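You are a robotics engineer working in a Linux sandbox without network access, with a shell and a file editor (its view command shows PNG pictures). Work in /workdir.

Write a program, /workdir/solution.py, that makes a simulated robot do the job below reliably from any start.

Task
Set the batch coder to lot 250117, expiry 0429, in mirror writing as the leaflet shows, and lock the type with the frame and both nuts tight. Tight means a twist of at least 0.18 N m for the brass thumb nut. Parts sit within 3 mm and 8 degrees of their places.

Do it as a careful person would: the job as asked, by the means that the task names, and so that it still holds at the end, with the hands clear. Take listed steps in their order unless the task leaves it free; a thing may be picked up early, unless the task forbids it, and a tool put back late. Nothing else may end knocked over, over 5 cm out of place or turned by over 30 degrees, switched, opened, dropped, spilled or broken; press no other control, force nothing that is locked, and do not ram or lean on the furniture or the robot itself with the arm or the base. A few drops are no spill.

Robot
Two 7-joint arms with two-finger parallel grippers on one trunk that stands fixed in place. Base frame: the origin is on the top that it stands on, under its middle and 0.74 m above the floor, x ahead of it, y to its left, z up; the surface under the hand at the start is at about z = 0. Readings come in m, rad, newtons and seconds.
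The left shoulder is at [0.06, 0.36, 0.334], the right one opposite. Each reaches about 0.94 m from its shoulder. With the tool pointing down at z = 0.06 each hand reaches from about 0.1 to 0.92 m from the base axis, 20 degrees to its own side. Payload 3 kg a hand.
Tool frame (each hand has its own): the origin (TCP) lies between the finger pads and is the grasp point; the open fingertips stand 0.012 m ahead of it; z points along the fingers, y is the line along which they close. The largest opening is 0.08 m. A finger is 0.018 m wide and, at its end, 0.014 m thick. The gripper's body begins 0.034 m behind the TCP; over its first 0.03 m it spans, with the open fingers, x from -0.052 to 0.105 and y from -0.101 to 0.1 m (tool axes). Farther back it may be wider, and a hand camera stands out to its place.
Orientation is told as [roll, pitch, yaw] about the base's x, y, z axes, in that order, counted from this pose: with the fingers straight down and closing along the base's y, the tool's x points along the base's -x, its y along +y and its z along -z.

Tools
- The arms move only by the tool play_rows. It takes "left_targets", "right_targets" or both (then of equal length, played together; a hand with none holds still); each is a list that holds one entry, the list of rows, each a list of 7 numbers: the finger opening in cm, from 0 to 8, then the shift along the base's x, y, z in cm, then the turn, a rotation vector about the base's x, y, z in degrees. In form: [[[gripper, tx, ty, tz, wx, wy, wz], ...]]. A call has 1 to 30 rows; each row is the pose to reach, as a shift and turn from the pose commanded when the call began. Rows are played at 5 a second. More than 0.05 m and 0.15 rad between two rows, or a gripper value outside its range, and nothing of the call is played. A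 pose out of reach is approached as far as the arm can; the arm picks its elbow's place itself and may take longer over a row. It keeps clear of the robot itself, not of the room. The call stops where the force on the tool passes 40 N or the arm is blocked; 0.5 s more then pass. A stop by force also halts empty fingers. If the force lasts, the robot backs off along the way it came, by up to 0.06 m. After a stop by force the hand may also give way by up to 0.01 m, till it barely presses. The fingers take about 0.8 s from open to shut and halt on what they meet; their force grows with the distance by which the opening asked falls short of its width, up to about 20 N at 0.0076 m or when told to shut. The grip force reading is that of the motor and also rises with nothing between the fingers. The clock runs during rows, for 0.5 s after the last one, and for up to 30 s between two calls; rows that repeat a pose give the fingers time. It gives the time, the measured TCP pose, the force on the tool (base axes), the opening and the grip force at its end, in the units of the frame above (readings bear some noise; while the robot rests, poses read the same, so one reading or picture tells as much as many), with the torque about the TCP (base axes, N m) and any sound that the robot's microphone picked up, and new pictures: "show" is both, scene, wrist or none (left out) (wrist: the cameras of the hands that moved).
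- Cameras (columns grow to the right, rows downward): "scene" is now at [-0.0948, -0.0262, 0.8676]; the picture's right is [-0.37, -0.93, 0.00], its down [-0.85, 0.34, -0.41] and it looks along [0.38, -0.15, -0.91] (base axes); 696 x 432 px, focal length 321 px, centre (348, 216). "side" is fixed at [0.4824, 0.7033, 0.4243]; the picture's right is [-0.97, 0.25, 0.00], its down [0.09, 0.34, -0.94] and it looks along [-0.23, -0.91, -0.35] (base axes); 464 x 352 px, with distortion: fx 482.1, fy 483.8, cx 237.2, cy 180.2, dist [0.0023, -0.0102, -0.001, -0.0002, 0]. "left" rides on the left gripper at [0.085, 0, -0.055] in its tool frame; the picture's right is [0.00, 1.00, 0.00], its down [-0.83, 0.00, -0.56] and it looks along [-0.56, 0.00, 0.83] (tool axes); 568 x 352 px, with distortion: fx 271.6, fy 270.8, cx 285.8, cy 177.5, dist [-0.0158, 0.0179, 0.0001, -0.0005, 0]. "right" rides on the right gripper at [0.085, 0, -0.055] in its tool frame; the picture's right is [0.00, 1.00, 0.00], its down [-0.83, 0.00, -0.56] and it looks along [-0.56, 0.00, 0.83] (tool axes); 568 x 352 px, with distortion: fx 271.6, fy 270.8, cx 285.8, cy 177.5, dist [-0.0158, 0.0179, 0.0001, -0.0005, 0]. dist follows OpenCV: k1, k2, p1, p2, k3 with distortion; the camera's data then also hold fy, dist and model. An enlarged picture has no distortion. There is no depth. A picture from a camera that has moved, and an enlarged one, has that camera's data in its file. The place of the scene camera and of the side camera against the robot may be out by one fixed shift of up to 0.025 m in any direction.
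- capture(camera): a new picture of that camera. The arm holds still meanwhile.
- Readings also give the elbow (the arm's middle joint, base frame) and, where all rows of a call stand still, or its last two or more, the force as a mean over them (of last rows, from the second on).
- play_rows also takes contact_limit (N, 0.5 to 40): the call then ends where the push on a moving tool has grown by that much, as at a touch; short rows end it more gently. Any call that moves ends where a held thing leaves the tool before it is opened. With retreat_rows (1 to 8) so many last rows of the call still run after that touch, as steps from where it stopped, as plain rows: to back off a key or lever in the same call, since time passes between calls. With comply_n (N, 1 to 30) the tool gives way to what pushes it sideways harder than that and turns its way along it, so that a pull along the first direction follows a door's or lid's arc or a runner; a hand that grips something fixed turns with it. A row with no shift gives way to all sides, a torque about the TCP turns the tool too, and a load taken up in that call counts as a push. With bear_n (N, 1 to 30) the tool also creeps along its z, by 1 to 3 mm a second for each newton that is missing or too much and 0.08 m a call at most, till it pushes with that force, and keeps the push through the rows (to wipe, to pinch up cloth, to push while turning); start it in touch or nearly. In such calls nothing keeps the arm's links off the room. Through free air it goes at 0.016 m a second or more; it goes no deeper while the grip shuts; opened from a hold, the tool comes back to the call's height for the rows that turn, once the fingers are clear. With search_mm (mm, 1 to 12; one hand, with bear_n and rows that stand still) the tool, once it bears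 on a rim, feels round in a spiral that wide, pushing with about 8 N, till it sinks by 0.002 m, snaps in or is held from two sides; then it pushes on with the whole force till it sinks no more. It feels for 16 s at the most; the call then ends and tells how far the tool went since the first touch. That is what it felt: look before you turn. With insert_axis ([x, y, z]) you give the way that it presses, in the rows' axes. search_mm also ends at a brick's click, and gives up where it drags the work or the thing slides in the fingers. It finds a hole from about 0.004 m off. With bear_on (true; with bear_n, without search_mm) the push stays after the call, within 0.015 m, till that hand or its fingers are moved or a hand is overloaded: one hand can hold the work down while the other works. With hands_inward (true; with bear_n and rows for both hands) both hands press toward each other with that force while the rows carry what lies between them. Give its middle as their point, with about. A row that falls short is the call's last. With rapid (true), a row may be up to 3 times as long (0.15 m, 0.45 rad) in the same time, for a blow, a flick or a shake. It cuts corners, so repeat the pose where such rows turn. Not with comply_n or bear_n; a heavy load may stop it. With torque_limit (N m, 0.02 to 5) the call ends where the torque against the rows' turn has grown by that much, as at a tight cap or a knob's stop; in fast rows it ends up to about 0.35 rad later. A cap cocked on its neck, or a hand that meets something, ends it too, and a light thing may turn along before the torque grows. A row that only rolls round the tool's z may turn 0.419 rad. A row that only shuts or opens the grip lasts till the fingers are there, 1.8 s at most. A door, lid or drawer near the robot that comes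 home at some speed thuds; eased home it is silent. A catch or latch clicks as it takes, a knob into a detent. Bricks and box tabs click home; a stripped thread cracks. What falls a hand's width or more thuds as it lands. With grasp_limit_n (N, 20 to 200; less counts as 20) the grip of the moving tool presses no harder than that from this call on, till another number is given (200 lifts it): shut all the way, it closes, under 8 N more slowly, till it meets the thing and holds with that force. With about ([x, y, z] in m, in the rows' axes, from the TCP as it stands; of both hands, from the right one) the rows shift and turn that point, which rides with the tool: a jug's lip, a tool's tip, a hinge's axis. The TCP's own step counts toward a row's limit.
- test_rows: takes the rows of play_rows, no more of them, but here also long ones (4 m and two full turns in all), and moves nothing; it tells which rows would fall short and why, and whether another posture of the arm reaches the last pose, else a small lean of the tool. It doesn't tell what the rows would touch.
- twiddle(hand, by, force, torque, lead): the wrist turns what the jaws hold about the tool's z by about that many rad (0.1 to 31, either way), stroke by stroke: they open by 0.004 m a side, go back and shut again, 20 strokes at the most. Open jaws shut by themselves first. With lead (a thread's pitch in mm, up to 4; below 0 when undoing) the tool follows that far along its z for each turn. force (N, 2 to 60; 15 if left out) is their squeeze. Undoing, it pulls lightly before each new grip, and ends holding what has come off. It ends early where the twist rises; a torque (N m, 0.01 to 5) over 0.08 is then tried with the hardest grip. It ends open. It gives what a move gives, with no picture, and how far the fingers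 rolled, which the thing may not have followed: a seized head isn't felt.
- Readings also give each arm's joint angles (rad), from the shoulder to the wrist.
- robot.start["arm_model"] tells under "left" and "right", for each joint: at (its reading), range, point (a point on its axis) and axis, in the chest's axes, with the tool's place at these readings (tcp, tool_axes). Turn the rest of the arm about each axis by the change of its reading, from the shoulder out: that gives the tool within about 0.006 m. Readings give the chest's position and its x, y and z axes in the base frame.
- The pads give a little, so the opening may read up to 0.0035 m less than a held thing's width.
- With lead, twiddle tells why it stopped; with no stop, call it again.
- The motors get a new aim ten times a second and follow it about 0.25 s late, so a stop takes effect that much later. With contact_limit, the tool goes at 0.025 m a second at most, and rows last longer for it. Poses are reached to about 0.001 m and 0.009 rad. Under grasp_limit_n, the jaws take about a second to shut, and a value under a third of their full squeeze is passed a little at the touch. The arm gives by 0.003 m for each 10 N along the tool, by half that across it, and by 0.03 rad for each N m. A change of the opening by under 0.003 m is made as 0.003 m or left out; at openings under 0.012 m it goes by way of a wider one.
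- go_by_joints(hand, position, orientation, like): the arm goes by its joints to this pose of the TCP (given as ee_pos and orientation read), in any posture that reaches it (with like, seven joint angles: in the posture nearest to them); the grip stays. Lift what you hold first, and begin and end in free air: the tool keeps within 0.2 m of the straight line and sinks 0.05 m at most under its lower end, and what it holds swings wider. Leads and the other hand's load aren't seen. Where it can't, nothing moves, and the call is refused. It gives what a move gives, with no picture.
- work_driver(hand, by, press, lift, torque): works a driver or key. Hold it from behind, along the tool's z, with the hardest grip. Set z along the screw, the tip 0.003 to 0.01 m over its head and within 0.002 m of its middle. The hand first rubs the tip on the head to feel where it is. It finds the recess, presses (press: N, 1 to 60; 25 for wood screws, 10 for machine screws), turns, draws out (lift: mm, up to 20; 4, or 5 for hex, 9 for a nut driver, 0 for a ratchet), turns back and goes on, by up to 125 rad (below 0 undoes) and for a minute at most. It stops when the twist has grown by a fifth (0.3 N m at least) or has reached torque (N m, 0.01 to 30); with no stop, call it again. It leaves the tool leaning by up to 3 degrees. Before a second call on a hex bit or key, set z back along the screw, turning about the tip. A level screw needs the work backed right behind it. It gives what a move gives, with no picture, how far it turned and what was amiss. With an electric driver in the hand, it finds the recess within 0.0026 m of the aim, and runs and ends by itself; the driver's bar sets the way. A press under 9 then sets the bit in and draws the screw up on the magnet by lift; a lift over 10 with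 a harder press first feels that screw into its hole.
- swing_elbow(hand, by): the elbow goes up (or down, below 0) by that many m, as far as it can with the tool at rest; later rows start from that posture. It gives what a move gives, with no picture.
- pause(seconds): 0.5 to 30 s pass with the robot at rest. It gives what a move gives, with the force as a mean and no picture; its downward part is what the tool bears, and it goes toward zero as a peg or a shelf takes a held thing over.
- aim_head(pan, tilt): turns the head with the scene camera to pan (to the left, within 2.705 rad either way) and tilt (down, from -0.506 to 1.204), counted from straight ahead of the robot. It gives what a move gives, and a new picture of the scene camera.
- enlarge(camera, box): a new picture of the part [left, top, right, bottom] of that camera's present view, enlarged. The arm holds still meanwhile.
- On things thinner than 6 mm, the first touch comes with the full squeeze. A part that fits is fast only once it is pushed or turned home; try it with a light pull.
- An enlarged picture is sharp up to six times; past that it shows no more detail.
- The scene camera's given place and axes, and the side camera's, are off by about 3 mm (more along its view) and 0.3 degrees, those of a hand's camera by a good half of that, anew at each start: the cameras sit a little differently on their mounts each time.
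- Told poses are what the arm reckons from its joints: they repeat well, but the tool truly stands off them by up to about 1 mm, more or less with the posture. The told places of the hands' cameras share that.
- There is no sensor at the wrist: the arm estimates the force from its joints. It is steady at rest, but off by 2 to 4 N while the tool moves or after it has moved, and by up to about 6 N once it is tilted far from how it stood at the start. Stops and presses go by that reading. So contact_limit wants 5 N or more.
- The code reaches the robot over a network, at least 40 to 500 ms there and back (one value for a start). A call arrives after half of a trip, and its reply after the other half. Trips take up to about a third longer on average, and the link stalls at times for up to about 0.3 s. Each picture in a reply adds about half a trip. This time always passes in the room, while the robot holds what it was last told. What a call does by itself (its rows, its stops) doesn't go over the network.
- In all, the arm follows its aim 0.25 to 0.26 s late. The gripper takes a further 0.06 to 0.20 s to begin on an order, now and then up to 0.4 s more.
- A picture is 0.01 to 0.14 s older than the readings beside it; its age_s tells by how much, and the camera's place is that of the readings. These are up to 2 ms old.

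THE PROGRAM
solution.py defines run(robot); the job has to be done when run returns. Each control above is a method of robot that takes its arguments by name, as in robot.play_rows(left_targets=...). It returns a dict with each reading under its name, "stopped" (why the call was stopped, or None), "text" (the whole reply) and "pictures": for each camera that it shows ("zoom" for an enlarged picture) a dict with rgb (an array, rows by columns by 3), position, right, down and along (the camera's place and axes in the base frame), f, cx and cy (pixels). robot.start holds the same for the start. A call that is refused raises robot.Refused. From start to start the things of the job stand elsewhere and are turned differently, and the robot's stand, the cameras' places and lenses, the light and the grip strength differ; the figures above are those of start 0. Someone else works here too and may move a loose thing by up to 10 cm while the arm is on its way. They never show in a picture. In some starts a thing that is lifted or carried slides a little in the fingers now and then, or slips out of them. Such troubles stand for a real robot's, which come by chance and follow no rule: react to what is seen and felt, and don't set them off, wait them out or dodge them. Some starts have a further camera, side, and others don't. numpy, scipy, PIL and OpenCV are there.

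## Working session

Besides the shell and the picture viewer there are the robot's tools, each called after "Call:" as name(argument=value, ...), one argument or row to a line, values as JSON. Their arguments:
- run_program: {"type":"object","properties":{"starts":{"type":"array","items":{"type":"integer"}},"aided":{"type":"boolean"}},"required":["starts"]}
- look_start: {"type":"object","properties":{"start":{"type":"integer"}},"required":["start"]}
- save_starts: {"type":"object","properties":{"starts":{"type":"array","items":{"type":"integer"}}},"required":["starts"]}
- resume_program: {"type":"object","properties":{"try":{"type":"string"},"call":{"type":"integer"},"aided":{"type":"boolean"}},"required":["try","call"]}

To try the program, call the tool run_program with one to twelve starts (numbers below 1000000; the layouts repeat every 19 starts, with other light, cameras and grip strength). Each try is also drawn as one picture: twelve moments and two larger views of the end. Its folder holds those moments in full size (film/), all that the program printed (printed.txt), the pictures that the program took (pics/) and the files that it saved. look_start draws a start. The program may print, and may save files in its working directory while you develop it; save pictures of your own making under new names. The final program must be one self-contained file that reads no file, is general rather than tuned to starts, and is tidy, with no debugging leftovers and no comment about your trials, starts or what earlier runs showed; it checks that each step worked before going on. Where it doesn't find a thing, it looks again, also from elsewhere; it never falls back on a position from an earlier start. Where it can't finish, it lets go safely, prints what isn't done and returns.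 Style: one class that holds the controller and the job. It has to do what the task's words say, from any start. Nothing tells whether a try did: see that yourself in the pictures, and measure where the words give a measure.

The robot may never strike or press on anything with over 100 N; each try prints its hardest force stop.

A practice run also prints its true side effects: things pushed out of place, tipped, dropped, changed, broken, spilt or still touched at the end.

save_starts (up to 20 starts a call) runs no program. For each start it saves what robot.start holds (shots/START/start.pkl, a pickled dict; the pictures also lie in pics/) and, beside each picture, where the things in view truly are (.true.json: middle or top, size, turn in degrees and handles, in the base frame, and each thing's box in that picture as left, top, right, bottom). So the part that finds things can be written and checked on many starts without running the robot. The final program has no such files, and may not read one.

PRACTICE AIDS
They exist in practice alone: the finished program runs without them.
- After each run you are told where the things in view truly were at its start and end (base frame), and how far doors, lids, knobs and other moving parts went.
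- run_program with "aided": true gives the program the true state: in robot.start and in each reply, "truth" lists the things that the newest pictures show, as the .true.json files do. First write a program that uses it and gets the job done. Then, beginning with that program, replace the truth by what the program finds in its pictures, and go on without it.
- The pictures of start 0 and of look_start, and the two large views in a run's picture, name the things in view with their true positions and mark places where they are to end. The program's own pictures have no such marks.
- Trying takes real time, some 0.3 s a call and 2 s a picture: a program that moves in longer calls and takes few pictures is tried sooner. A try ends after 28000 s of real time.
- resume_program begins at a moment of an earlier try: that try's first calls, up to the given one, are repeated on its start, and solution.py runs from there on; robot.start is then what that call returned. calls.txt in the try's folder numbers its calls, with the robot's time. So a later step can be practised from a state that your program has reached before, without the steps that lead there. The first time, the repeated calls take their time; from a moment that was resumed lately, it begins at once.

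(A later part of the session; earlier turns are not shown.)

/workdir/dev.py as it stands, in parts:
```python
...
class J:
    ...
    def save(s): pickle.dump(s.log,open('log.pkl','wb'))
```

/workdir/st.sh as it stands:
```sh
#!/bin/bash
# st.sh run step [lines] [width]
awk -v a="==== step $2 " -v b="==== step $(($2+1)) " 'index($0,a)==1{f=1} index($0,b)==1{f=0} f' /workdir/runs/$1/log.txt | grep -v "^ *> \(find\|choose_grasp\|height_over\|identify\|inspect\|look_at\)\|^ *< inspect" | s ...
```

Call:
run_program(
  starts=[40,29,22,32],
)

```text
start 40: the program ran to its end; ended at 1075 s after 798 calls; force stops 0; side effects: none; picture: runs/041_start40/film.png
truly, at the start (base frame, m): blue type holder middle [0.32, 0.08, 0.029], turned -90.0 degrees; figure zero type middle [0.322, 0.391, 0.021], turned 41.0 degrees; figure zero type middle [0.466, 0.209, 0.021], turned 120.0 degrees; figure one type middle [0.337, 0.203, 0.021], turned -138.0 degrees; figure one type middle [0.217, 0.362, 0.021], turned 13.0 degrees; figure two type middle [0.214, 0.235, 0.021], turned -64.0 degrees; figure two type middle [0.278, 0.434, 0.007], turned -139.0 degrees; figure four type middle [0.475, -0.092, 0.021], turned 112.0 degrees; figure five type middle [0.431, -0.213, 0.021], turned -64.0 degrees; figure seven type middle [0.139, -0.187, 0.013], turned 82.0 degrees; figure nine type middle [0.161, 0.067, 0.007], turned -24.0 degrees; locking frame middle [0.435, 0.08, 0.019], turned -90.0 degrees; brass thumb nut middle [0.411, 0.274, 0.014], turned -54.0 degrees; brass thumb nut middle [0.35, -0.13, 0.014], turned -95.0 degrees; coder leaflet middle [0.625, 0.08, 0.133], turned -90.0 degrees; figure three type middle [0.345, -0.089, 0.021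], turned -88.0 degrees
truly, at the end (base frame, m): blue type holder middle [0.318, 0.08, 0.029], turned -91.0 degrees; figure zero type middle [0.302, 0.054, 0.037], turned 89.0 degrees; figure zero type middle [0.334, 0.071, 0.037], turned 89.0 degrees; figure one type middle [0.335, 0.105, 0.037], turned -91.0 degrees; figure one type middle [0.334, 0.088, 0.037], turned -91.0 degrees; figure two type middle [0.334, 0.037, 0.037], turned -91.0 degrees; figure two type middle [0.302, 0.089, 0.037], turned -91.0 degrees; figure four type middle [0.302, 0.071, 0.037], turned -91.0 degrees; figure five type middle [0.334, 0.054, 0.037], turned -91.0 degrees; figure seven type middle [0.335, 0.122, 0.037], turned -91.0 degrees; figure nine type middle [0.303, 0.105, 0.037], turned -91.0 degrees; locking frame middle [0.318, 0.079, 0.035], turned -91.0 degrees; brass thumb nut middle [0.32, 0.149, 0.043], turned -136.0 degrees; brass thumb nut middle [0.317, 0.011, 0.043], turned 5.0 degrees
Trouble with type 9, a 2: it slipped out of the fingers
The coder is set and locked.

start 29: the program ran to its end; ended at 929 s after 559 calls; force stops 0; side effects: none; picture: runs/041_start29/film.png
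truly, at the start (base frame, m): blue type holder middle [0.32, -0.02, 0.029], turned -90.0 degrees; figure zero type middle [0.316, 0.196, 0.021], turned -26.0 degrees; figure zero type middle [0.362, 0.152, 0.021], turned -74.0 degrees; figure one type middle [0.445, 0.182, 0.021], turned 82.0 degrees; figure one type middle [0.239, 0.065, 0.021], turned -81.0 degrees; figure two type middle [0.169, 0.185, 0.007], turned 154.0 degrees; figure two type middle [0.279, 0.294, 0.021], turned 17.0 degrees; figure four type middle [0.474, -0.136, 0.021], turned -48.0 degrees; figure five type middle [0.307, -0.349, 0.021], turned -173.0 degrees; figure seven type middle [0.212, -0.041, 0.021], turned -43.0 degrees; figure nine type middle [0.217, -0.304, 0.021], turned 17.0 degrees; locking frame middle [0.435, -0.02, 0.019], turned -90.0 degrees; brass thumb nut middle [0.497, 0.051, 0.014], turned 135.0 degrees; brass thumb nut middle [0.421, -0.234, 0.014], turned 85.0 degrees; coder leaflet middle [0.625, -0.02, 0.133], turned -90.0 degrees; figure three type middle [0.345, -0.189, 0.021], turned -88.0 degrees
truly, at the end (base frame, m): blue type holder middle [0.319, -0.02, 0.029], turned -91.0 degrees; figure zero type middle [0.336, -0.029, 0.037], turned 89.0 degrees; figure zero type middle [0.303, -0.046, 0.037], turned -90.0 degrees; figure one type middle [0.336, 0.005, 0.037], turned -91.0 degrees; figure one type middle [0.336, -0.012, 0.037], turned -90.0 degrees; figure two type middle [0.303, -0.012, 0.037], turned -91.0 degrees; figure two type middle [0.335, -0.063, 0.037], turned -90.0 degrees; figure four type middle [0.303, -0.028, 0.037], turned -91.0 degrees; figure five type middle [0.335, -0.046, 0.037], turned -90.0 degrees; figure seven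 type middle [0.336, 0.022, 0.037], turned -90.0 degrees; figure nine type middle [0.303, 0.006, 0.037], turned -91.0 degrees; locking frame middle [0.32, -0.02, 0.035], turned -90.0 degrees; brass thumb nut middle [0.32, 0.049, 0.043], turned 90.0 degrees; brass thumb nut middle [0.319, -0.089, 0.043], turned 48.0 degrees
The coder is set and locked.

start 22: the program ran to its end; ended at 861 s after 515 calls; force stops 0; side effects: none; picture: runs/041_start22/film.png
truly, at the start (base frame, m): blue type holder middle [0.32, -0.07, 0.029], turned -90.0 degrees; figure zero type middle [0.492, 0.163, 0.021], turned 177.0 degrees; figure zero type middle [0.395, 0.137, 0.021], turned 99.0 degrees; figure one type middle [0.341, 0.085, 0.021], turned 25.0 degrees; figure one type middle [0.122, 0.054, 0.013], turned -125.0 degrees; figure two type middle [0.206, 0.203, 0.021], turned -109.0 degrees; figure two type middle [0.233, 0.247, 0.021], turned 177.0 degrees; figure four type middle [0.4, -0.233, 0.021], turned 128.0 degrees; figure five type middle [0.398, -0.343, 0.021], turned 72.0 degrees; figure seven type middle [0.211, -0.072, 0.021], turned 107.0 degrees; figure nine type middle [0.247, -0.14, 0.021], turned -82.0 degrees; locking frame middle [0.435, -0.07, 0.019], turned -90.0 degrees; brass thumb nut middle [0.496, 0.082, 0.014], turned -84.0 degrees; brass thumb nut middle [0.497, -0.069, 0.014], turned -106.0 degrees; coder leaflet middle [0.625, -0.07, 0.133], turned -90.0 degrees; figure three type middle [0.345, -0.239, 0.021], turned -88.0 degrees
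truly, at the end (base frame, m): blue type holder middle [0.318, -0.07, 0.029], turned -90.0 degrees; figure zero type middle [0.334, -0.079, 0.037], turned 90.0 degrees; figure zero type middle [0.302, -0.095, 0.037], turned 90.0 degrees; figure one type middle [0.334, -0.045, 0.037], turned -90.0 degrees; figure one type middle [0.334, -0.062, 0.037], turned -90.0 degrees; figure two type middle [0.302, -0.061, 0.037], turned -90.0 degrees; figure two type middle [0.334, -0.112, 0.037], turned -90.0 degrees; figure four type middle [0.302, -0.078, 0.037], turned -90.0 degrees; figure five type middle [0.334, -0.096, 0.037], turned -90.0 degrees; figure seven type middle [0.335, -0.027, 0.037], turned -90.0 degrees; figure nine type middle [0.302, -0.044, 0.037], turned -91.0 degrees; locking frame middle [0.318, -0.069, 0.035], turned -90.0 degrees; brass thumb nut middle [0.319, -0.001, 0.043], turned -118.0 degrees; brass thumb nut middle [0.318, -0.139, 0.043], turned 140.0 degrees
The coder is set and locked.

start 32: the program ran to its end; ended at 961 s after 692 calls; force stops 0; side effects: none; picture: runs/041_start32/film.png
truly, at the start (base frame, m): blue type holder middle [0.308, 0.13, 0.029], turned -108.0 degrees; figure zero type middle [0.479, 0.365, 0.021], turned -84.0 degrees; figure zero type middle [0.475, 0.232, 0.021], turned -168.0 degrees; figure one type middle [0.354, 0.005, 0.021], turned -134.0 degrees; figure one type middle [0.212, 0.314, 0.021], turned 113.0 degrees; figure two type middle [0.227, 0.354, 0.021], turned 138.0 degrees; figure two type middle [0.215, 0.191, 0.021], turned -11.0 degrees; figure four type middle [0.403, -0.097, 0.021], turned -67.0 degrees; figure five type middle [0.45, -0.154,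 0.021], turned -17.0 degrees; figure seven type middle [0.262, -0.212, 0.021], turned -180.0 degrees; figure nine type middle [0.23, -0.191, 0.021], turned -115.0 degrees; locking frame middle [0.433, 0.103, 0.019], turned -90.0 degrees; brass thumb nut middle [0.397, 0.284, 0.014], turned 47.0 degrees; brass thumb nut middle [0.48, -0.081, 0.014], turned 177.0 degrees; coder leaflet middle [0.621, 0.099, 0.133], turned -89.0 degrees; figure three type middle [0.344, -0.067, 0.021], turned -88.0 degrees
truly, at the end (base frame, m): blue type holder middle [0.307, 0.13, 0.029], turned -109.0 degrees; figure zero type middle [0.284, 0.111, 0.037], turned 71.0 degrees; figure zero type middle [0.32, 0.117, 0.037], turned 71.0 degrees; figure one type middle [0.325, 0.133, 0.037], turned -109.0 degrees; figure one type middle [0.331, 0.149, 0.037], turned -109.0 degrees; figure two type middle [0.309, 0.085, 0.037], turned -109.0 degrees; figure two type middle [0.295, 0.143, 0.037], turned -109.0 degrees; figure four type middle [0.29, 0.127, 0.037], turned -109.0 degrees; figure five type middle [0.314, 0.101, 0.037], turned -109.0 degrees; figure seven type middle [0.336, 0.165, 0.037], turned -109.0 degrees; figure nine type middle [0.3, 0.159, 0.037], turned -109.0 degrees; locking frame middle [0.307, 0.13, 0.035], turned -109.0 degrees; brass thumb nut middle [0.285, 0.065, 0.043], turned -80.0 degrees; brass thumb nut middle [0.329, 0.196, 0.043], turned -56.0 degrees
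Trouble with type 8, a 4: it slipped out of the fingers
The coder is set and locked.
```

View /workdir/runs/041_start40/film.png

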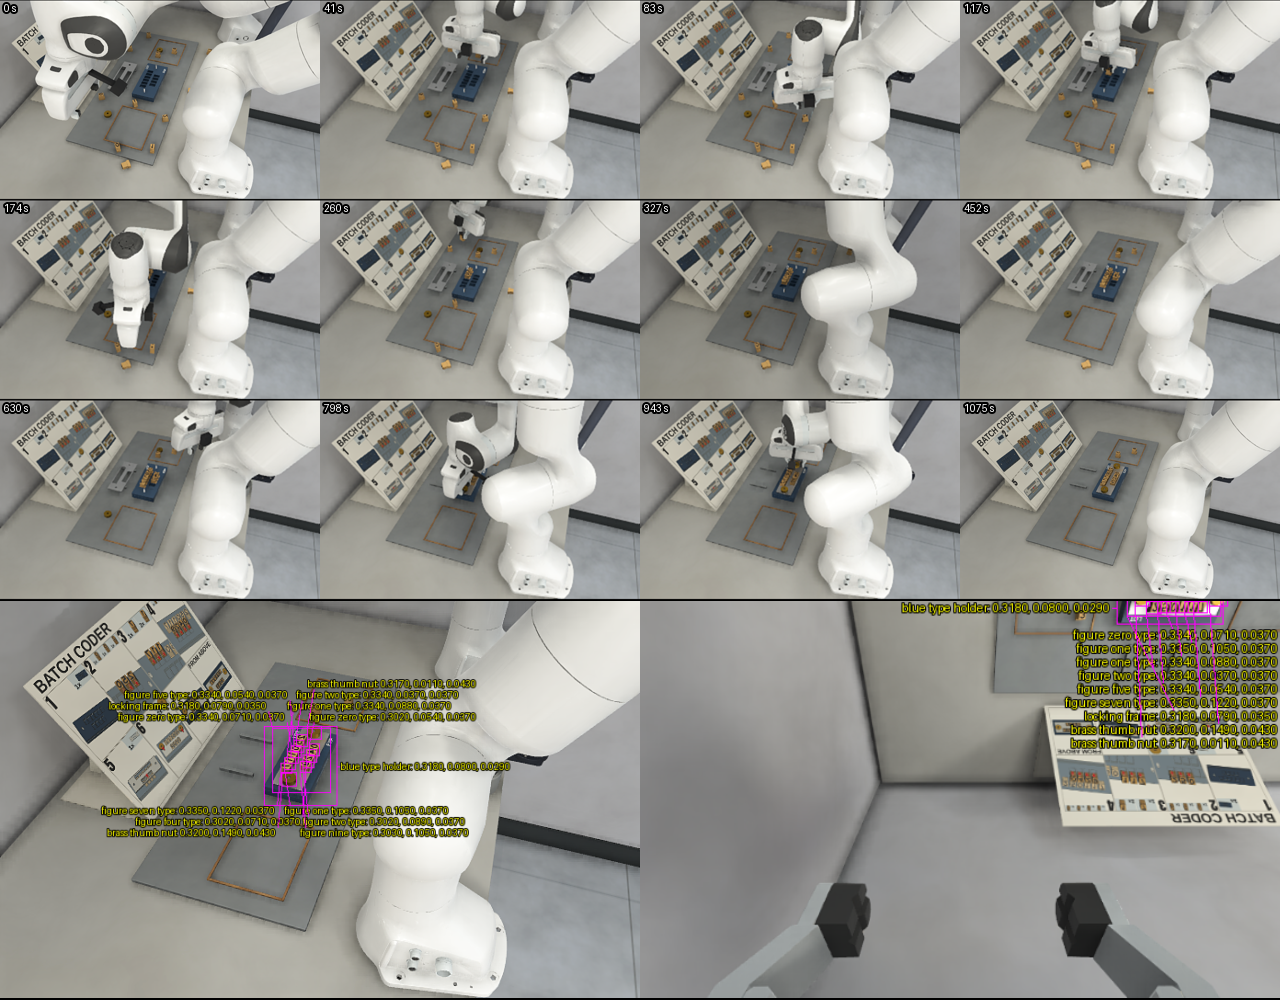

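```bash
cd /workdir; grep -c "" runs/041*/calls.txt; grep "^==== " runs/041_start40/log.txt | cut -c1-90; grep -n "pick False\|^ *!" runs/041*/log.txt | cut -c1-150 | head -40
```

```text
runs/041_start22/calls.txt:515
runs/041_start29/calls.txt:559
runs/041_start32/calls.txt:684
runs/041_start40/calls.txt:787
==== step 1 finding the holder and the frame after call 0 cpu 0 20:08:26
==== step 2 type 1, a 2 after call 70 cpu 9 20:10:13
==== step 3 type 2, a 5 after call 97 cpu 11 20:11:02
==== step 4 type 3, a 0 after call 118 cpu 14 20:11:49
==== step 5 type 4, a 1 after call 141 cpu 17 20:12:43
==== step 6 type 5, a 1 after call 257 cpu 34 20:15:33
==== step 7 type 6, a 7 after call 278 cpu 37 20:16:21
==== step 8 type 7, a 0 after call 320 cpu 43 20:17:41
==== step 9 type 8, a 4 after call 343 cpu 45 20:18:27
==== step 10 type 9, a 2 after call 379 cpu 50 20:19:22
==== step 11 type 10, a 9 after call 506 cpu 64 20:22:34
==== step 12 the frame after call 579 cpu 76 20:24:39
==== step 13 nut 1 after call 602 cpu 76 20:25:12
==== step 14 nut 2 after call 695 cpu 80 20:30:42
==== step 15 clearing the hands after call 783 cpu 83 20:36:18
runs/041_start32/log.txt:272: !go failed H[212.8 313.8  71.9] y134.5 p0.0
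runs/041_start32/log.txt:273:< pick False
runs/041_start32/log.txt:288: !go failed H[212.8 313.7  90.4] y157.5 p0.0
runs/041_start40/log.txt:223: !go failed H[217.1 362.3  71.6] y-167.3 p0.0
runs/041_start40/log.txt:224:< pick False
runs/041_start40/log.txt:247: !go failed H[217.4 362.3  71.5] y-178.6 p0.0
runs/041_start40/log.txt:248:< pick False
runs/041_start40/log.txt:272: !go failed H[217.6 362.2  71.5] y-156.6 p0.0
runs/041_start40/log.txt:273:< pick False
runs/041_start40/log.txt:297: !go failed H[217.3 362.   71.6] y170.4 p0.0
runs/041_start40/log.txt:298:< pick False
runs/041_start40/log.txt:577: ! RuntimeError('it slipped out of the fingers')
runs/041_start40/log.txt:712: !go failed H[75.  78.4 50.3] y5.2 p20.0
runs/041_start40/log.txt:713:< pick False
```

```bash
cd /workdir; sed -n 208,345p runs/041_start40/log.txt | grep -v "^ *> \(find\|choose_grasp\|height_over\|identify\|inspect\|look_at\)\|^ *< inspect\|< find" | sed 's/  */ /g; s/\[ /[/g' | cut -c1-210 | head -75
```

```text
< choose_grasp <fit right H[217.1 362.3 36.6] y-167.3 p0.0 o34 c5.1>
> pick <upright 1 [217.2 362.3 20.1] y13 z163 l0 g8.01265 s1.63> <fit right H[217.1 362.3 36.6] y-167.3 p0.0 o34 c5.1>
 .158 177.8 r 1 [263.5 371.7 145.5] [0.1 0.1 -167.4] F [-0.2, -0.4, 0.7] Tz 0.03 w 34.3 0.0 q3 1.1 q7 -96 
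 .refused go_by_joints it found no way there; nothing moved
 .test row 2, 3, 4 (row 2: the other arm; short by 0.036 m and 0.0 rad; no clear posture from here; it does with the tool turned by [0.262, 0.052, 0.0] rad about the b
 .161 179.0 r 1 [263.5 371.7 145.5] [0.1 0.1 -167.4] F [-0.2, -0.4, 0.7] Tz 0.02 w 34.3 0.1 q3 1.1 q7 -96 
 .162 182.8 r HOP hand=right [399.4 -170.5 250.8] [0. 0. -0.1] F [0.2, 0.2, 0.3] Tz 0.1 w 34.3 0.0 q3 0.0 q7 29 
 .164 183.7 r 1 [399.5 -170.6 250.7] [-0.1 0. 0. ] F [0.6, 0.0, 0.3] Tz 0.09 w 34.3 0.1 q3 0.0 q7 29 
 .test row 13, 14 (row 13: the other arm; short by 0.023 m and 0.14 rad; no clear posture from here; it does with the tool turned by [0.262, 0.052, 0.0] rad about the 
 .167 184.8 r 1 [399.4 -170.6 250.7] [-0.1 0. 0. ] F [0.6, 0.0, 0.3] Tz 0.09 w 34.3 0.0 q3 0.0 q7 29 
 .refused go_by_joints it found no way there; nothing moved
 .test row 13, 14 (row 13: the other arm; short by 0.023 m and 0.14 rad; no clear posture from here; it does with the tool turned by [0.262, 0.052, 0.0] rad about the 
 !go failed H[217.1 362.3 71.6] y-167.3 p0.0
< pick False
 < choose_grasp <fit right H[217.1 362.3 36.6] y-178.3 p0.0 o36 c6.5>
 .170 192.4 r 25 [267. 363.1 131.1] [0.2 0.1 -178.2] F [-0.6, -1.0, -0.5] Tz 0.06 w 37.3 0.1 q3 0.8 q7 -88 
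 < identify <upright 1 [217.4 362.3 20. ] y12 z-165 l0 g8.01265 s1.63>
< choose_grasp <fit right H[217.4 362.3 36.5] y-178.6 p0.0 o36 c6.5>
> pick <upright 1 [217.4 362.3 20. ] y12 z-165 l0 g8.01265 s1.63> <fit right H[217.4 362.3 36.5] y-178.6 p0.0 o36 c6.5>
 .174 195.2 r 1 [267.6 363. 145.8] [0.1 0.1 -178.3] F [-0.5, 0.3, -0.8] Tz 0.08 w 37.3 0.1 q3 0.9 q7 -87 
 .refused go_by_joints it found no way there; nothing moved
 .test row 2, 3, 4 (row 2: the other arm; short by 0.012 m and 0.0 rad; no clear posture from here; it does with the tool turned by [0.262, 0.0, 0.0] rad about the bas
 .177 196.4 r 1 [267.4 363.2 145.8] [0.1 0.1 -178.3] F [-0.1, 0.2, -0.6] Tz 0.03 w 37.3 0.0 q3 0.9 q7 -87 
 .178 199.9 r HOP hand=right [399.6 -170.8 250.4] [0.3 0. 0. ] F [0.0, -0.5, -0.1] Tz 0.19 w 37.3 0.0 q3 -0.0 q7 29 
 .180 200.8 r 1 [399.7 -170.6 250.4] [0.2 0.1 0.1] F [0.1, -0.5, -0.2] Tz 0.19 w 37.3 0.1 q3 -0.0 q7 29 
 .test row 12, 13 (row 12: the other arm; short by 0.025 m and 0.14 rad; no clear posture from here; it does with the tool turned by [0.262, 0.0, 0.0] rad about the ba
 .183 201.9 r 1 [399.7 -170.6 250.4] [0.2 0.1 0.1] F [0.1, -0.5, -0.1] Tz 0.18 w 37.3 0.1 q3 -0.0 q7 29 
 .refused go_by_joints it found no way there; nothing moved
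 .test row 12, 13 (row 12: the other arm; short by 0.026 m and 0.14 rad; no clear posture from here; it does with the tool turned by [0.262, 0.0, 0.0] rad about the ba
 !go failed H[217.4 362.3 71.5] y-178.6 p0.0
< pick False
 < choose_grasp <fit right H[217.4 362.3 36.5] y170.4 p0.0 o37 c7.9>
 .186 209.6 r 24 [266.6 352.9 131.1] [-0.2 0. 170.4] F [-0.2, -0.8, 0.1] Tz 0.01 w 37.3 0.0 q3 0.8 q7 -77 
 < identify <upright 1 [217.6 362.2 20. ] y12 z-163 l0 g8.01265 s1.64>
< choose_grasp <fit right H[217.6 362.2 36.5] y-156.6 p0.0 o36 c6.5>
> pick <upright 1 [217.6 362.2 20. ] y12 z-163 l0 g8.01265 s1.64> <fit right H[217.6 362.2 36.5] y-156.6 p0.0 o36 c6.5>
 .191 212.9 r 1 [266.9 353.7 145.8] [-0.1 -0.1 170.4] F [0.7, 0.0, -0.7] Tz 0.03 w 37.3 0.0 q3 0.8 q7 -77 
 .refused go_by_joints it found no way there; nothing moved
 .test row 4, 5, 6, 7 (row 4: the other arm; short by 0.015 m and 0.122 rad; no clear posture from here; it does with the tool turned by [0.244, 0.105, 0.0] rad about 
 .194 214.1 r 1 [266.8 353.8 145.8] [-0.1 -0.1 170.4] F [0.6, 0.0, -0.7] Tz 0.01 w 37.3 0.1 q3 0.8 q7 -77 
 .195 217.3 r HOP hand=right [399.5 -170.6 250.8] [0.1 -0.1 -0.2] F [0.9, 0.1, 0.2] Tz 0.19 w 37.3 0.0 q3 0.0 q7 29 
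 .197 218.2 r 1 [399.7 -170.4 250.8] [0. 0. -0.1] F [0.9, 0.1, 0.1] Tz 0.19 w 37.3 0.0 q3 0.0 q7 29 
 .test row 13, 14 (row 13: the other arm; short by 0.022 m and 0.14 rad; no clear posture from here; it does with the tool turned by [0.244, 0.105, 0.0] rad about the 
 .200 219.3 r 1 [399.7 -170.4 250.8] [0. 0. -0.1] F [0.9, 0.1, 0.1] Tz 0.18 w 37.3 0.1 q3 0.0 q7 29 
 .refused go_by_joints it found no way there; nothing moved
 .test row 13, 14 (row 13: the other arm; short by 0.023 m and 0.14 rad; no clear posture from here; it does with the tool turned by [0.244, 0.105, 0.0] rad about the 
 !go failed H[217.6 362.2 71.5] y-156.6 p0.0
< pick False
 < choose_grasp <fit right H[217.6 362.2 36.5] y170.4 p0.0 o37 c7.9>
 .203 226.8 r 24 [266.7 353.3 131. ] [0. 0. 170.6] F [0.1, -0.1, -0.7] Tz 0.02 w 37.3 0.0 q3 0.8 q7 -77 
 < identify <upright 1 [217.3 362. 20.1] y12 z176 l0 g8.01265 s1.65>
< choose_grasp <fit right H[217.3 362. 36.6] y170.4 p0.0 o37 c7.9>
> pick <upright 1 [217.3 362. 20.1] y12 z176 l0 g8.01265 s1.65> <fit right H[217.3 362. 36.6] y170.4 p0.0 o37 c7.9>
 .208 230.4 r 1 [266.2 352.9 145.5] [0. 0. 170.5] F [-0.1, -1.4, -1.1] Tz 0.1 w 37.3 0.0 q3 0.8 q7 -77 
 .refused go_by_joints it found no way there; nothing moved
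 .test row 2, 3, 4 (row 2: the other arm; short by 0.012 m and 0.0 rad; no clear posture from here; it does with the tool turned by [0.052, 0.262, 0.0] rad about the b
 .211 231.6 r 1 [266.4 353. 145.8] [0. 0. 170.5] F [0.0, -1.3, -1.0] Tz 0.08 w 37.3 0.0 q3 0.8 q7 -77 
 .212 234.8 r HOP hand=right [399.7 -171.1 250.8] [0.2 -0.2 -0.3] F [0.1, 0.1, -0.6] Tz 0.11 w 37.3 0.1 q3 0.0 q7 29 
 .214 235.7 r 1 [399.7 -170.5 251.1] [0.1 -0.2 -0.1] F [0.7, -0.2, -0.5] Tz 0.13 w 37.3 0.1 q3 0.0 q7 29 
 .test row 22, 23, 24 (row 22: the other arm; short by 0.018 m and 0.087 rad; no clear posture from here; it does with the tool turned by [0.035, 0.262, 0.0] rad about
 .217 236.8 r 1 [399.7 -170.6 251.1] [0.1 -0.2 -0.1] F [0.7, -0.2, -0.4] Tz 0.12 w 37.3 0.1 q3 0.0 q7 29 
 .refused go_by_joints it found no way there; nothing moved
 .test row 22, 23, 24 (row 22: the other arm; short by 0.018 m and 0.087 rad; no clear posture from here; it does with the tool turned by [0.035, 0.262, 0.0] rad about
 !go failed H[217.3 362. 71.6] y170.4 p0.0
< pick False
 < choose_grasp <move right H[219.3 362.4 36.2] y-167.6 p-20.0 o34 c12.1>
 .220 245.2 r 27 [265.5 372.2 130.3] [-0.1 0.1 -167.6] F [-0.1, -0.8, 0.3] Tz -0.02 w 34.3 0.0 q3 0.9 q7 -98 
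 < identify <upright 1 [217.4 362.1 20.1] y13 z177 l0 g8.01265 s1.63>
< choose_grasp <move right H[219.4 362.6 36.2] y-167.2 p-20.0 o34 c12.1>
> pick <upright 1 [217.4 362.1 20.1] y13 z177 l0 g8.01265 s1.63> <move right H[219.4 362.6 36.2] y-167.2 p-20.0 o34 c12.1>
 .224 248.1 r 1 [266.1 371.6 145.6] [0. 0.1 -167.5] F [-0.4, 0.4, -0.4] Tz -0.21 w 34.3 0.1 q3 1.0 q7 -96 
 .225 250.1 r HOP hand=right [218.5 362. 145.8] [-0.1 -20.2 -167.3] F [0.6, -0.3, 0.5] Tz 0.01 w 34.3 0.1 q3 0.4 q7 -117 
 .227 251.4 r 2 [218.3 362.4 71.9] [0. -20.2 -167.3] F [0.2, 0.0, 1.4] Tz 0.06 w 34.3 0.0 q3 0.4 q7 -118 
 .229 253.5 r 7 contac=9 [219.1 361.9 36.8] [0. -20.1 -167.3] F [0.1, -0.2, 0.8] Tz 0.17 w 34.3 0.0 q3 0.4 q7 -119 
 .230 254.7 r 1 grasp_=50 [219. 361.9 36.8] [0. -20.1 -167.3] F [0.3, -0.1, 0.5] Tz 0.17 w 16.3 25.3 q3 0.4 q7 -119 
```

Call:
run_program(
  starts=[24,42,26,30],
)

```text
start 24: the program ran to its end; ended at 843 s after 699 calls; force stops 1, the hardest at 40 N; side effects: none; picture: runs/042_start24/film.png
truly, at the start (base frame, m): blue type holder middle [0.317, -0.12, 0.029], turned -89.0 degrees; figure zero type middle [0.468, 0.107, 0.021], turned 162.0 degrees; figure zero type middle [0.428, 0.085, 0.021], turned 90.0 degrees; figure one type middle [0.327, 0.099, 0.021], turned -23.0 degrees; figure one type middle [0.234, -0.104, 0.021], turned -80.0 degrees; figure two type middle [0.227, -0.224, 0.021], turned 51.0 degrees; figure two type middle [0.195, 0.13, 0.021], turned 132.0 degrees; figure four type middle [0.4, -0.285, 0.021], turned -55.0 degrees; figure five type middle [0.466, -0.362, 0.021], turned -134.0 degrees; figure seven type middle [0.226, -0.167, 0.021], turned -67.0 degrees; figure nine type middle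 [0.225, -0.32, 0.021], turned -112.0 degrees; locking frame middle [0.432, -0.118, 0.019], turned -89.0 degrees; brass thumb nut middle [0.451, 0.001, 0.014], turned -142.0 degrees; brass thumb nut middle [0.385, 0.022, 0.014], turned -104.0 degrees; coder leaflet middle [0.62, -0.092, 0.133], turned -90.0 degrees; figure three type middle [0.345, -0.289, 0.021], turned -87.0 degrees
truly, at the end (base frame, m): blue type holder middle [0.317, -0.12, 0.029], turned -89.0 degrees; figure zero type middle [0.333, -0.129, 0.037], turned -89.0 degrees; figure zero type middle [0.301, -0.146, 0.037], turned 91.0 degrees; figure one type middle [0.333, -0.111, 0.037], turned -88.0 degrees; figure one type middle [0.333, -0.094, 0.037], turned -89.0 degrees; figure two type middle [0.3, -0.112, 0.037], turned -88.0 degrees; figure two type middle [0.333, -0.162, 0.037], turned -89.0 degrees; figure four type middle [0.301, -0.129, 0.037], turned -89.0 degrees; figure five type middle [0.334, -0.146, 0.037], turned -89.0 degrees; figure seven type middle [0.332, -0.078, 0.037], turned -89.0 degrees; figure nine type middle [0.3, -0.095, 0.037], turned -89.0 degrees; locking frame middle [0.378, -0.117, 0.029], turned -89.0 degrees; brass thumb nut middle [0.451, 0.001, 0.014], turned -142.0 degrees; brass thumb nut middle [0.386, 0.022, 0.014], turned -104.0 degrees; figure three type middle [0.345, -0.289, 0.021], turned -87.0 degrees; figure eight type middle [0.286, -0.336, 0.021], turned -92.0 degrees
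Trouble with type 9, a 2: it slipped out of the fingers
Trouble with the frame: the holder is not where it was
Trouble with the frame: it slipped out of the fingers
Trouble with the frame: none is to be seen that the hands can get at
Trouble with the frame: none is to be seen that the hands can get at
Trouble with the frame: none is to be seen that the hands can get at
, 170 * self.arm.side, 250))) and self.go_across(pose):
       ~~~~~~~~~~~~~~^^^^^^
  File "solution.py", line 1057, in go_across
    return self.go_by_rows(pose, 0.6) or self.go_by_joints(pose) or self.go_by_rows(pose, 2.0)
           ~~~~~~~~~~~~~~~^^^^^^^^^^^
  File "solution.py", line 1071, in go_by_rows
    self.follow(way)
    ~~~~~~~~~~~^^^^^
  File "solution.py", line 1024, in follow
    stopped = self.play(poses)
  File "solution.py", line 1017, in play
    stopped = self.note(self.robot.play_rows(**targets, **options), None if "bear_n" in options else some[-1])
                        ~~~~~~~~~~~~~~~~~~~~^^^^^^^^^^^^^^^^^^^^^^
  File "solution.py", line 1651, in call
    if DEV.calls - DEV.began > DEV.cfg.get('most', 330): raise TimeoutError('step too long')
                                                         ^^^^^^^^^^^^^^^^^^^^^^^^^^^^^^^^^^^
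TimeoutError: step too long

start 42: the program ran to its end; ended at 874 s after 547 calls; force stops 0; side effects: none; picture: runs/042_start42/film.png
truly, at the start (base frame, m): blue type holder middle [0.316, 0.001, 0.029], turned -91.0 degrees; figure zero type middle [0.402, 0.258, 0.021], turned -48.0 degrees; figure zero type middle [0.435, 0.119, 0.021], turned -104.0 degrees; figure one type middle [0.479, 0.148, 0.021], turned -175.0 degrees; figure one type middle [0.203, 0.152, 0.021], turned 1.0 degrees; figure two type middle [0.211, 0.295, 0.021], turned 74.0 degrees; figure two type middle [0.23, 0.245, 0.021], turned -42.0 degrees; figure four type middle [0.491, -0.005, 0.021], turned 64.0 degrees; figure five type middle [0.388, -0.313, 0.021], turned -90.0 degrees; figure seven type middle [0.234, -0.32, 0.021], turned 136.0 degrees; figure nine type middle [0.236, -0.04, 0.021], turned 23.0 degrees; locking frame middle [0.431, 0.0, 0.019], turned -91.0 degrees; brass thumb nut middle [0.481, 0.19, 0.014], turned 73.0 degrees; brass thumb nut middle [0.429, -0.198, 0.014], turned 164.0 degrees; coder leaflet middle [0.621, -0.018, 0.133], turned -89.0 degrees; figure three type middle [0.338, -0.168, 0.021], turned -89.0 degrees
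truly, at the end (base frame, m): blue type holder middle [0.316, 0.001, 0.029], turned -91.0 degrees; figure zero type middle [0.332, -0.008, 0.037], turned -91.0 degrees; figure zero type middle [0.3, -0.024, 0.037], turned -91.0 degrees; figure one type middle [0.333, 0.026, 0.037], turned -91.0 degrees; figure one type middle [0.332, 0.009, 0.037], turned -91.0 degrees; figure two type middle [0.3, 0.01, 0.037], turned -91.0 degrees; figure two type middle [0.331, -0.042, 0.037], turned -91.0 degrees; figure four type middle [0.3, -0.007, 0.037], turned -91.0 degrees; figure five type middle [0.332, -0.025, 0.037], turned -91.0 degrees; figure seven type middle [0.333, 0.043, 0.037], turned -91.0 degrees; figure nine type middle [0.301, 0.027, 0.037], turned -91.0 degrees; locking frame middle [0.316, 0.001, 0.035], turned -91.0 degrees; brass thumb nut middle [0.318, 0.07, 0.043], turned 39.0 degrees; brass thumb nut middle [0.314, -0.068, 0.043], turned -122.0 degrees
The coder is set and locked.

start 26: the program ran to its end; ended at 1040 s after 585 calls; force stops 0; side effects: none; picture: runs/042_start26/film.png
truly, at the start (base frame, m): blue type holder middle [0.31, 0.072, 0.029], turned -90.0 degrees; figure zero type middle [0.418, 0.312, 0.021], turned -148.0 degrees; figure zero type middle [0.384, 0.265, 0.021], turned -161.0 degrees; figure one type middle [0.476, 0.08, 0.021], turned 161.0 degrees; figure one type middle [0.223, 0.156, 0.021], turned 107.0 degrees; figure two type middle [0.211, 0.325, 0.021], turned 110.0 degrees; figure two type middle [0.202, 0.242, 0.021], turned -62.0 degrees; figure four type middle [0.395, -0.13, 0.021], turned -161.0 degrees; figure five type middle [0.477, -0.178, 0.021], turned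 8.0 degrees; figure seven type middle [0.205, -0.247, 0.021], turned -80.0 degrees; figure nine type middle [0.203, -0.001, 0.021], turned 110.0 degrees; locking frame middle [0.425, 0.073, 0.019], turned -90.0 degrees; brass thumb nut middle [0.443, 0.244, 0.014], turned 158.0 degrees; brass thumb nut middle [0.421, -0.052, 0.014], turned -103.0 degrees; coder leaflet middle [0.616, 0.079, 0.133], turned -89.0 degrees; figure three type middle [0.336, -0.097, 0.021], turned -88.0 degrees
truly, at the end (base frame, m): blue type holder middle [0.309, 0.072, 0.029], turned -91.0 degrees; figure zero type middle [0.325, 0.064, 0.037], turned 89.0 degrees; figure zero type middle [0.292, 0.047, 0.037], turned -90.0 degrees; figure one type middle [0.325, 0.097, 0.037], turned -91.0 degrees; figure one type middle [0.325, 0.08, 0.037], turned -91.0 degrees; figure two type middle [0.293, 0.081, 0.037], turned -91.0 degrees; figure two type middle [0.324, 0.029, 0.037], turned -91.0 degrees; figure four type middle [0.293, 0.064, 0.037], turned -91.0 degrees; figure five type middle [0.324, 0.046, 0.037], turned -91.0 degrees; figure seven type middle [0.326, 0.114, 0.037], turned -91.0 degrees; figure nine type middle [0.293, 0.098, 0.037], turned -91.0 degrees; locking frame middle [0.309, 0.071, 0.035], turned -91.0 degrees; brass thumb nut middle [0.307, 0.003, 0.043], turned 46.0 degrees; brass thumb nut middle [0.31, 0.141, 0.043], turned -8.0 degrees
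The coder is set and locked.

start 30: the program ran to its end; ended at 259 s after 185 calls; force stops 0; side effects: none; picture: runs/042_start30/film.png
truly, at the start (base frame, m): blue type holder middle [0.32, -0.02, 0.029], turned -90.0 degrees; figure zero type middle [0.42, 0.218, 0.021], turned -40.0 degrees; figure zero type middle [0.49, 0.191, 0.021], turned -86.0 degrees; figure one type middle [0.394, 0.151, 0.021], turned 78.0 degrees; figure one type middle [0.21, 0.023, 0.021], turned -27.0 degrees; figure two type middle [0.21, 0.147, 0.021], turned -33.0 degrees; figure two type middle [0.219, 0.22, 0.021], turned 157.0 degrees; figure four type middle [0.496, 0.033, 0.021], turned -136.0 degrees; figure five type middle [0.409, -0.301, 0.021], turned 173.0 degrees; figure seven type middle [0.214, -0.063, 0.021], turned -170.0 degrees; figure nine type middle [0.25, -0.067, 0.021], turned 53.0 degrees; locking frame middle [0.435, -0.02, 0.019], turned -90.0 degrees; brass thumb nut middle [0.413, 0.105, 0.014], turned -128.0 degrees; brass thumb nut middle [0.494, -0.041, 0.014], turned 80.0 degrees; coder leaflet middle [0.625, -0.02, 0.133], turned -90.0 degrees; figure three type middle [0.345, -0.189, 0.021], turned -88.0 degrees
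truly, at the end (base frame, m): blue type holder middle [0.32, -0.02, 0.029], turned -90.0 degrees; figure zero type middle [0.42, 0.218, 0.021], turned -40.0 degrees; figure zero type middle [0.49, 0.191, 0.021], turned -86.0 degrees; figure one type middle [0.394, 0.151, 0.021], turned 78.0 degrees; figure one type middle [0.21, 0.023, 0.021], turned -27.0 degrees; figure two type middle [0.21, 0.147, 0.021], turned -33.0 degrees; figure two type middle [0.219, 0.22, 0.021], turned 157.0 degrees; figure four type middle [0.496, 0.033, 0.021], turned -136.0 degrees; figure five type middle [0.409, -0.301, 0.021], turned 173.0 degrees; figure seven type middle [0.214, -0.063, 0.021], turned -170.0 degrees; figure nine type middle [0.25, -0.067, 0.021], turned 53.0 degrees; locking frame middle [0.435, -0.02, 0.019], turned -90.0 degrees; brass thumb nut middle [0.413, 0.105, 0.014], turned -128.0 degrees; brass thumb nut middle [0.494, -0.041, 0.014], turned 80.0 degrees
Trouble with finding the holder and the frame: the views of the holder disagree
Trouble with finding the holder and the frame: the views of the holder disagree
Trouble with finding the holder and the frame: the views of the holder disagree
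Trouble with finding the holder and the frame: the views of the holder disagree
Trouble with finding the holder and the frame: the views of the holder disagree
Trouble with finding the holder and the frame: the views of the holder disagree
Not done: finding the holder and the frame; type 1, a 2; type 2, a 5; type 3, a 0; type 4, a 1; type 5, a 1; type 6, a 7; type 7, a 0; type 8, a 4; type 9, a 2; type 10, a 9; the frame; nut 1; nut 2
```

```bash
cd /workdir; ./st.sh 042_start30 1 1,48 190 | grep -v "^ *\.[0-9]* [0-9.]* [lr] [0-9]* \["; echo; ./st.sh 042_start24 12 1,60 190
```

```text
==== step 1 finding the holder and the frame after call 0 cpu 0 20:38:23
 > locate_holder [..]
 > calibrate left
 fit 19 HOLDER P[322.4 -18.3 32.8] y-89.8 l0.2 moved [-3.4 0.06 0.79 0.06 -0.2 0.24] share 0.99
 .22 29.5 l HOP hand=left [323. -11.4 144.5] [0. 0.2 -90.2] F [0.0, 0.2, 0.5] Tz 0.22 w 80.0 0.0 q3 0.2 q7 -34 
 fit 25 HOLDER P[321.9 -23.4 32.9] y-89.7 l0.1 moved [1.67 -0.48 0.94 0.06 -0.12 0.26] share 0.98
 fit 28 HOLDER P[322.9 -23.1 34.5] y-89.8 l7.2 moved [1.38 0.55 2.47 -7.24 -0.12 0.23] share 0.49
 ! RuntimeError('the views of the holder disagree')
 ! RuntimeError('the views of the holder disagree')
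> recover
 .29 37.4 l 1 grasp_=50 [332.7 -21.2 131.6] [-0.2 -0.1 179.9] F [0.9, 0.7, -0.3] Tz 0.13 w 80.0 0.0 q3 0.3 q7 -122 
 > locate_holder [..]
 > calibrate left
 .49 67.6 l HOP hand=left [313. -21.6 144.1] [0.2 0. 0. ] F [1.4, 0.2, 2.9] Tz -0.02 w 80.0 0.1 q3 0.0 q7 57 
 fit 52 HOLDER P[322.5 -18.1 32.5] y-89.8 l0.2 moved [-3.68 0.02 0.46 0.09 -0.17 0.21] share 0.98
 fit 55 HOLDER P[321.9 -23.5 32.9] y-89.8 l0.2 moved [1.74 -0.54 0.87 0.05 -0.14 0.23] share 0.95
 fit 58 HOLDER P[323. -22.9 34.4] y-89.8 l7.2 moved [1.13 0.52 2.44 -7.19 -0.07 0.2 ] share 0.48
 ! RuntimeError('the views of the holder disagree')
 ! RuntimeError('the views of the holder disagree')
> recover
 .59 80.2 l 1 grasp_=50 [332.7 -21.5 130.8] [0. 0.2 -180. ] F [0.8, 0.2, -0.2] Tz 0.11 w 80.0 0.1 q3 0.3 q7 -122 

==== step 12 the frame after call 368 cpu 43 20:50:44
> frame_is_home
< frame_is_home False
 < choose_grasp <fit left H[430.9 -117.2 26.7] y-88.9 p0.0 o70 c1.2>
< find [<FRAME upright None [430.9 -117.2 20.2] y-89 z-150 l1 g8 s1.00>,<fit left H[430.9 -117.2 26.7] y-88.9 p0.0 o70 c1.2>]
 .370 477.9 l 5 [431.4 -116.6 89.8] [0. 0.1 -88.8] F [-2.8, 3.2, 1.9] Tz 0.0 w 70.6 0.0 q3 0.5 q7 -20 
 fit 371 FRAME P[432. -118.5 19.7] y-89.0 l0.4 moved [1.31 1. -0.46 -0.12 -0.35 -0.1 ] share 1.00
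< choose_grasp <fit left H[431.9 -118.5 26.2] y-89.0 p0.0 o70 c1.2>
> pick <FRAME upright None [432. -118.5 19.7] y-89 z166 l0 g8 s1.00> <fit left H[431.9 -118.5 26.2] y-89.0 p0.0 o70 c1.2>
 .374 480.4 l 3 [431.1 -118. 60.9] [-0.1 0.2 -88.8] F [-2.4, 2.7, 2.6] Tz -0.13 w 70.6 0.1 q3 0.4 q7 -19 
 .376 483.0 l 8 contac=9 [431.7 -118.4 25.9] [-0.1 0.1 -88.8] F [-1.6, 0.9, 2.6] Tz 0.1 w 70.6 0.0 q3 0.4 q7 -17 
 .377 484.6 l 1 grasp_=50 [431.7 -118.4 26.1] [-0.1 0.1 -88.9] F [-2.6, 3.1, 3.8] Tz 0.09 w 57.4 39.6 q3 0.4 q7 -18 
 .378 485.7 l 1 [431.5 -118.1 60.7] [-0.1 0.1 -88.9] F [-1.3, 1.7, -0.8] Tz 0.02 w 57.4 39.8 q3 0.4 q7 -19 
< pick True
> lower_frame P[0. 0. 6.] y0.0 l0.0
 .380 487.2 l 3 [392. -118.8 79. ] [-0.1 0.1 -88.9] F [-0.9, 1.7, 0.6] Tz 0.01 w 57.4 39.7 q3 0.5 q7 -16 
 held 381 FRAME P[392.2 -118.9 72.8] y-88.6 l0.0 moved [-0.4 0.03 0.16 0.13 -0.21 0.31] share 0.86
 fit 381 HOLDER P[316.9 -120.6 31.6] y-88.9 l0.0 moved [-0. 0. 0. 0. 0. -0.] share 0.00
 ! RuntimeError('the holder is not where it was')
 ! RuntimeError('the holder is not where it was')
> recover
 .382 488.5 l 1 [391.7 -118.6 91.6] [0. 0.1 -88.9] F [0.0, 1.4, -0.2] Tz -0.06 w 57.4 39.3 q3 0.5 q7 -17 
 > put_down
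 .384 491.6 l 10 [431.4 151.5 39.1] [-0.2 -0.2 -60.2] F [-1.5, 3.2, 1.5] Tz -0.09 w 57.4 39.7 q3 0.3 q7 -14 
 .385 493.4 l 4 contac=7 [431.5 151.4 20.9] [-0.1 -0.2 -60.2] F [-1.1, 3.6, -0.8] Tz -0.09 w 57.4 39.7 q3 0.2 q7 -12 row 4 (left hand): the force on the tool passed its limit at 40 N (the re
 > release 69.40 45
 .386 494.5 l 1 grasp_=50 [431.5 151.5 20.5] [-0.2 -0.2 -60.2] F [-1.8, 3.7, -0.7] Tz -0.07 w 69.4 0.1 q3 0.2 q7 -12 
 .387 495.7 l 2 [430.9 151.9 65.5] [-0.1 -0.2 -60.2] F [-0.3, 1.3, -2.2] Tz -0.28 w 69.2 0.1 q3 0.4 q7 -18 
 .389 499.2 l 13 [429.7 170.1 280. ] [0. 25.1 0. ] F [-0.3, 1.8, 0.6] Tz -0.06 w 80.1 0.0 q3 0.4 q7 17 
 .392 501.5 l 5 [359.6 251. 269.1] [-0.1 35. 0. ] F [0.9, -0.4, 1.3] Tz 0.02 w 80.1 0.0 q3 0.3 q7 8 
 .395 505.0 l 11 [399.5 320.4 659.6] [-0.1 0. 0. ] F [0.3, 2.8, 1.4] Tz -0.11 w 80.1 0.0 q3 0.1 q7 2 
 .397 508.4 r 12 [430.5 -169.4 281.1] [-0.1 25.2 0. ] F [-0.3, -1.0, 0.7] Tz -0.06 w 79.8 0.1 q3 0.2 q7 18 
 .400 510.7 r 5 [360.6 -250.6 270.9] [0.1 35. 0.1] F [1.0, 2.4, 0.2] Tz 0.06 w 79.8 0.1 q3 0.1 q7 10 
 > look_over [..]
 > locate_holder [..]
 > locate_frame [..]
 > survey [[..],[..]]
 .403 514.8 r 5 [430.3 -170.2 280.9] [0. 24.9 0.1] F [-0.8, -1.1, 0.1] Tz -0.05 w 79.8 0.1 q3 0.2 q7 18 
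 .406 517.2 r 5 [360.3 -250.8 270.7] [0.1 34.8 -0.1] F [1.0, 1.5, 0.7] Tz 0.01 w 79.8 0.0 q3 0.1 q7 10 
 .409 520.8 r 11 [400.3 -320.4 661. ] [0. -0.1 -0.1] F [0.4, 0.5, 0.4] Tz 0.07 w 79.8 0.1 q3 0.0 q7 6 
 .411 524.2 l 12 [429.9 170.3 279.6] [-0.1 25. 0.1] F [0.2, 2.2, 1.6] Tz 0.04 w 80.1 0.1 q3 0.4 q7 17 
 .414 526.6 l 5 [360.9 250.2 269.2] [-0.2 34.8 0.1] F [0.5, 0.3, 0.8] Tz -0.17 w 80.1 0.0 q3 0.3 q7 8 
> frame_is_home
< frame_is_home False
 < choose_grasp <fit left H[429.9 151.6 21.3] y-60.0 p0.0 o70 c1.2>
< find [<FRAME upright None [429.9 151.6 13.3] y-60 z-148 l0 g8 s1.00>,<fit left H[429.9 151.6 21.3] y-60.0 p0.0 o70 c1.2>]
 .417 531.0 l 14 [430. 151.4 82.4] [0.1 0. -60. ] F [-0.3, 2.3, 1.9] Tz -0.01 w 70.0 0.0 q3 0.4 q7 -20 
 fit 418 FRAME P[431. 151. 12.] y-59.9 l0.3 moved [1.07 0.66 -1.26 0.22 0.02 0.05] share 1.00
< choose_grasp <fit left H[431. 151. 21.3] y-59.9 p0.0 o70 c2.5>
> pick <FRAME upright None [431. 151. 12.] y-60 z-147 l0 g8 s1.00> <fit left H[431. 151. 21.3] y-59.9 p0.0 o70 c2.5>
 .421 533.5 l 3 [431.2 151.6 55.9] [0.2 0. -59.9] F [0.2, 2.9, 0.6] Tz 0.03 w 70.0 0.2 q3 0.3 q7 -14 
 .423 536.1 l 8 contac=9 [431.3 151.3 21.1] [0.1 -0.1 -59.9] F [1.2, 2.7, 1.3] Tz 0.0 w 70.0 0.1 q3 0.2 q7 -9 
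 .424 537.7 l 1 grasp_=50 [431.1 151.1 21. ] [0.1 -0.1 -59.9] F [0.4, 3.0, 0.9] Tz -0.05 w 57.1 39.9 q3 0.2 q7 -9 
 .425 538.8 l 1 [430.7 151.9 55.8] [-0.2 0.1 -59.9] F [-2.1, 0.9, -1.0] Tz -0.19 w 57.1 39.8 q3 0.4 q7 -15 
< pick True
> lower_frame P[0. 0. 6.] y0.0 l0.0
 .427 541.8 l 9 [391.2 -118.4 81.9] [-0.1 0.2 -88.9] F [-2.0, 2.3, 1.3] Tz -0.1 w 0.0 30.9 q3 0.5 q7 -15 row 9 (left hand): the held thing left the tool; the commanded pose is now the measur
 ! RuntimeError('it slipped out of the fingers')
> recover
 .428 543.1 l 1 grasp_=50 [391.4 -118.2 81.9] [0. 0.2 -88.9] F [-2.1, 2.4, 1.4] Tz -0.11 w 3.9 0.1 q3 0.5 q7 -15 
```

```bash
cd /workdir; cat sv.py | head -40; python3 sv.py 042_start24 1 0.7 381; cp v/m.png v/m1.png; python3 sv.py 042_start30 1 0.7 28; python3 -c "
from PIL import Image
a=Image.open('v/m1.png');b=Image.open('v/m.png');c=Image.new('RGB',(a.width+b.width,max(a.height,b.height)));c.paste(a,(0,0));c.paste(b,(a.width,0));c.save('v/m.png');print(c.size)"; ./st.sh 042_start24 12 61,150 170 | grep -v "^ *\.[0-9]* [0-9.]* [lr] [0-9]* \[" | head -40
```

```text
# sv.py run cols scale n1 n2 ... : montage of views with fits drawn
import sys; from devlib import *; from mont import mont
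run=sys.argv[1]; ims=[]
d=run_dir(run); V=pickle.load(open(d+'/views.pkl','rb')); F=sorted(glob.glob(d+'/pics/*zoom.png'))
for n in sys.argv[4:]:
    plain=n.endswith('p'); n=int(n.rstrip('p'))
    k=[v.n for v in V].index(n); v=V[k]; v.rgb=cv2.imread(F[k-len(V)])[:,:,::-1].copy()
    P=dict(PARTS,HOLDER=holder_with([]))
    im=draw(v,[] if plain else [(P[a],b) for a,b in v.fits],scale=float(sys.argv[3])); cv2.putText(im,str(n),(4,16),0,.6,(0,255,255),2); ims.append(im)
mont(ims,'v/m.png',int(sys.argv[2]))
(796, 246)
 > look_over [..]
 > locate_holder [..]
 > locate_frame [..]
 > survey [[..],[..]]
> frame_is_home
< frame_is_home False
< find [<FRAME upright None [378. -116.2 30.3] y-89 z1 l20 g8 s0.97>,None]
 fit 460 FRAME P[378.8 -117.4 30.2] y-89.3 l19.9 moved [1.25 0.73 0.21 -0.06 -0.11 -0.11] share 1.00
 > survey [[..],[..]]
 > survey [..]
 ! RuntimeError('none is to be seen that the hands can get at')
> recover
 .502 628.1 l 1 grasp_=50 [350.1 330.4 239.9] [0.1 50. 0.1] F [-0.2, 0.2, 0.5] Tz -0.18 w 80.1 0.0 q3 0.2 q7 2 
 > look_over [..]
 > locate_holder [..]
 > locate_frame [..]
 > survey [[..],[..]]
> frame_is_home
< frame_is_home False
< find [<FRAME upright None [377.9 -116.1 30.3] y-89 z1 l20 g8 s0.97>,None]
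 fit 534 FRAME P[378.6 -117.4 30.1] y-89.3 l19.9 moved [1.3 0.77 0.12 -0.13 -0.01 -0.06] share 1.00
 > survey [[..],[..]]
 > survey [..]
 .566 699.1 l HOP hand=left [299.7 90.5 219.4] [0.3 42.2 0.1] F [-0.5, 0.1, 2.2] Tz -0.12 w 80.1 0.0 q3 0.1 q7 24 
 ! RuntimeError('none is to be seen that the hands can get at')
> recover
 .579 710.3 l 1 grasp_=50 [350.3 330.5 239.5] [0.1 49.6 0.1] F [-0.9, 1.8, -0.2] Tz 0.04 w 80.1 0.1 q3 -0.2 q7 3 
 > look_over [..]
 > locate_holder [..]
 > locate_frame [..]
 > survey [[..],[..]]
```

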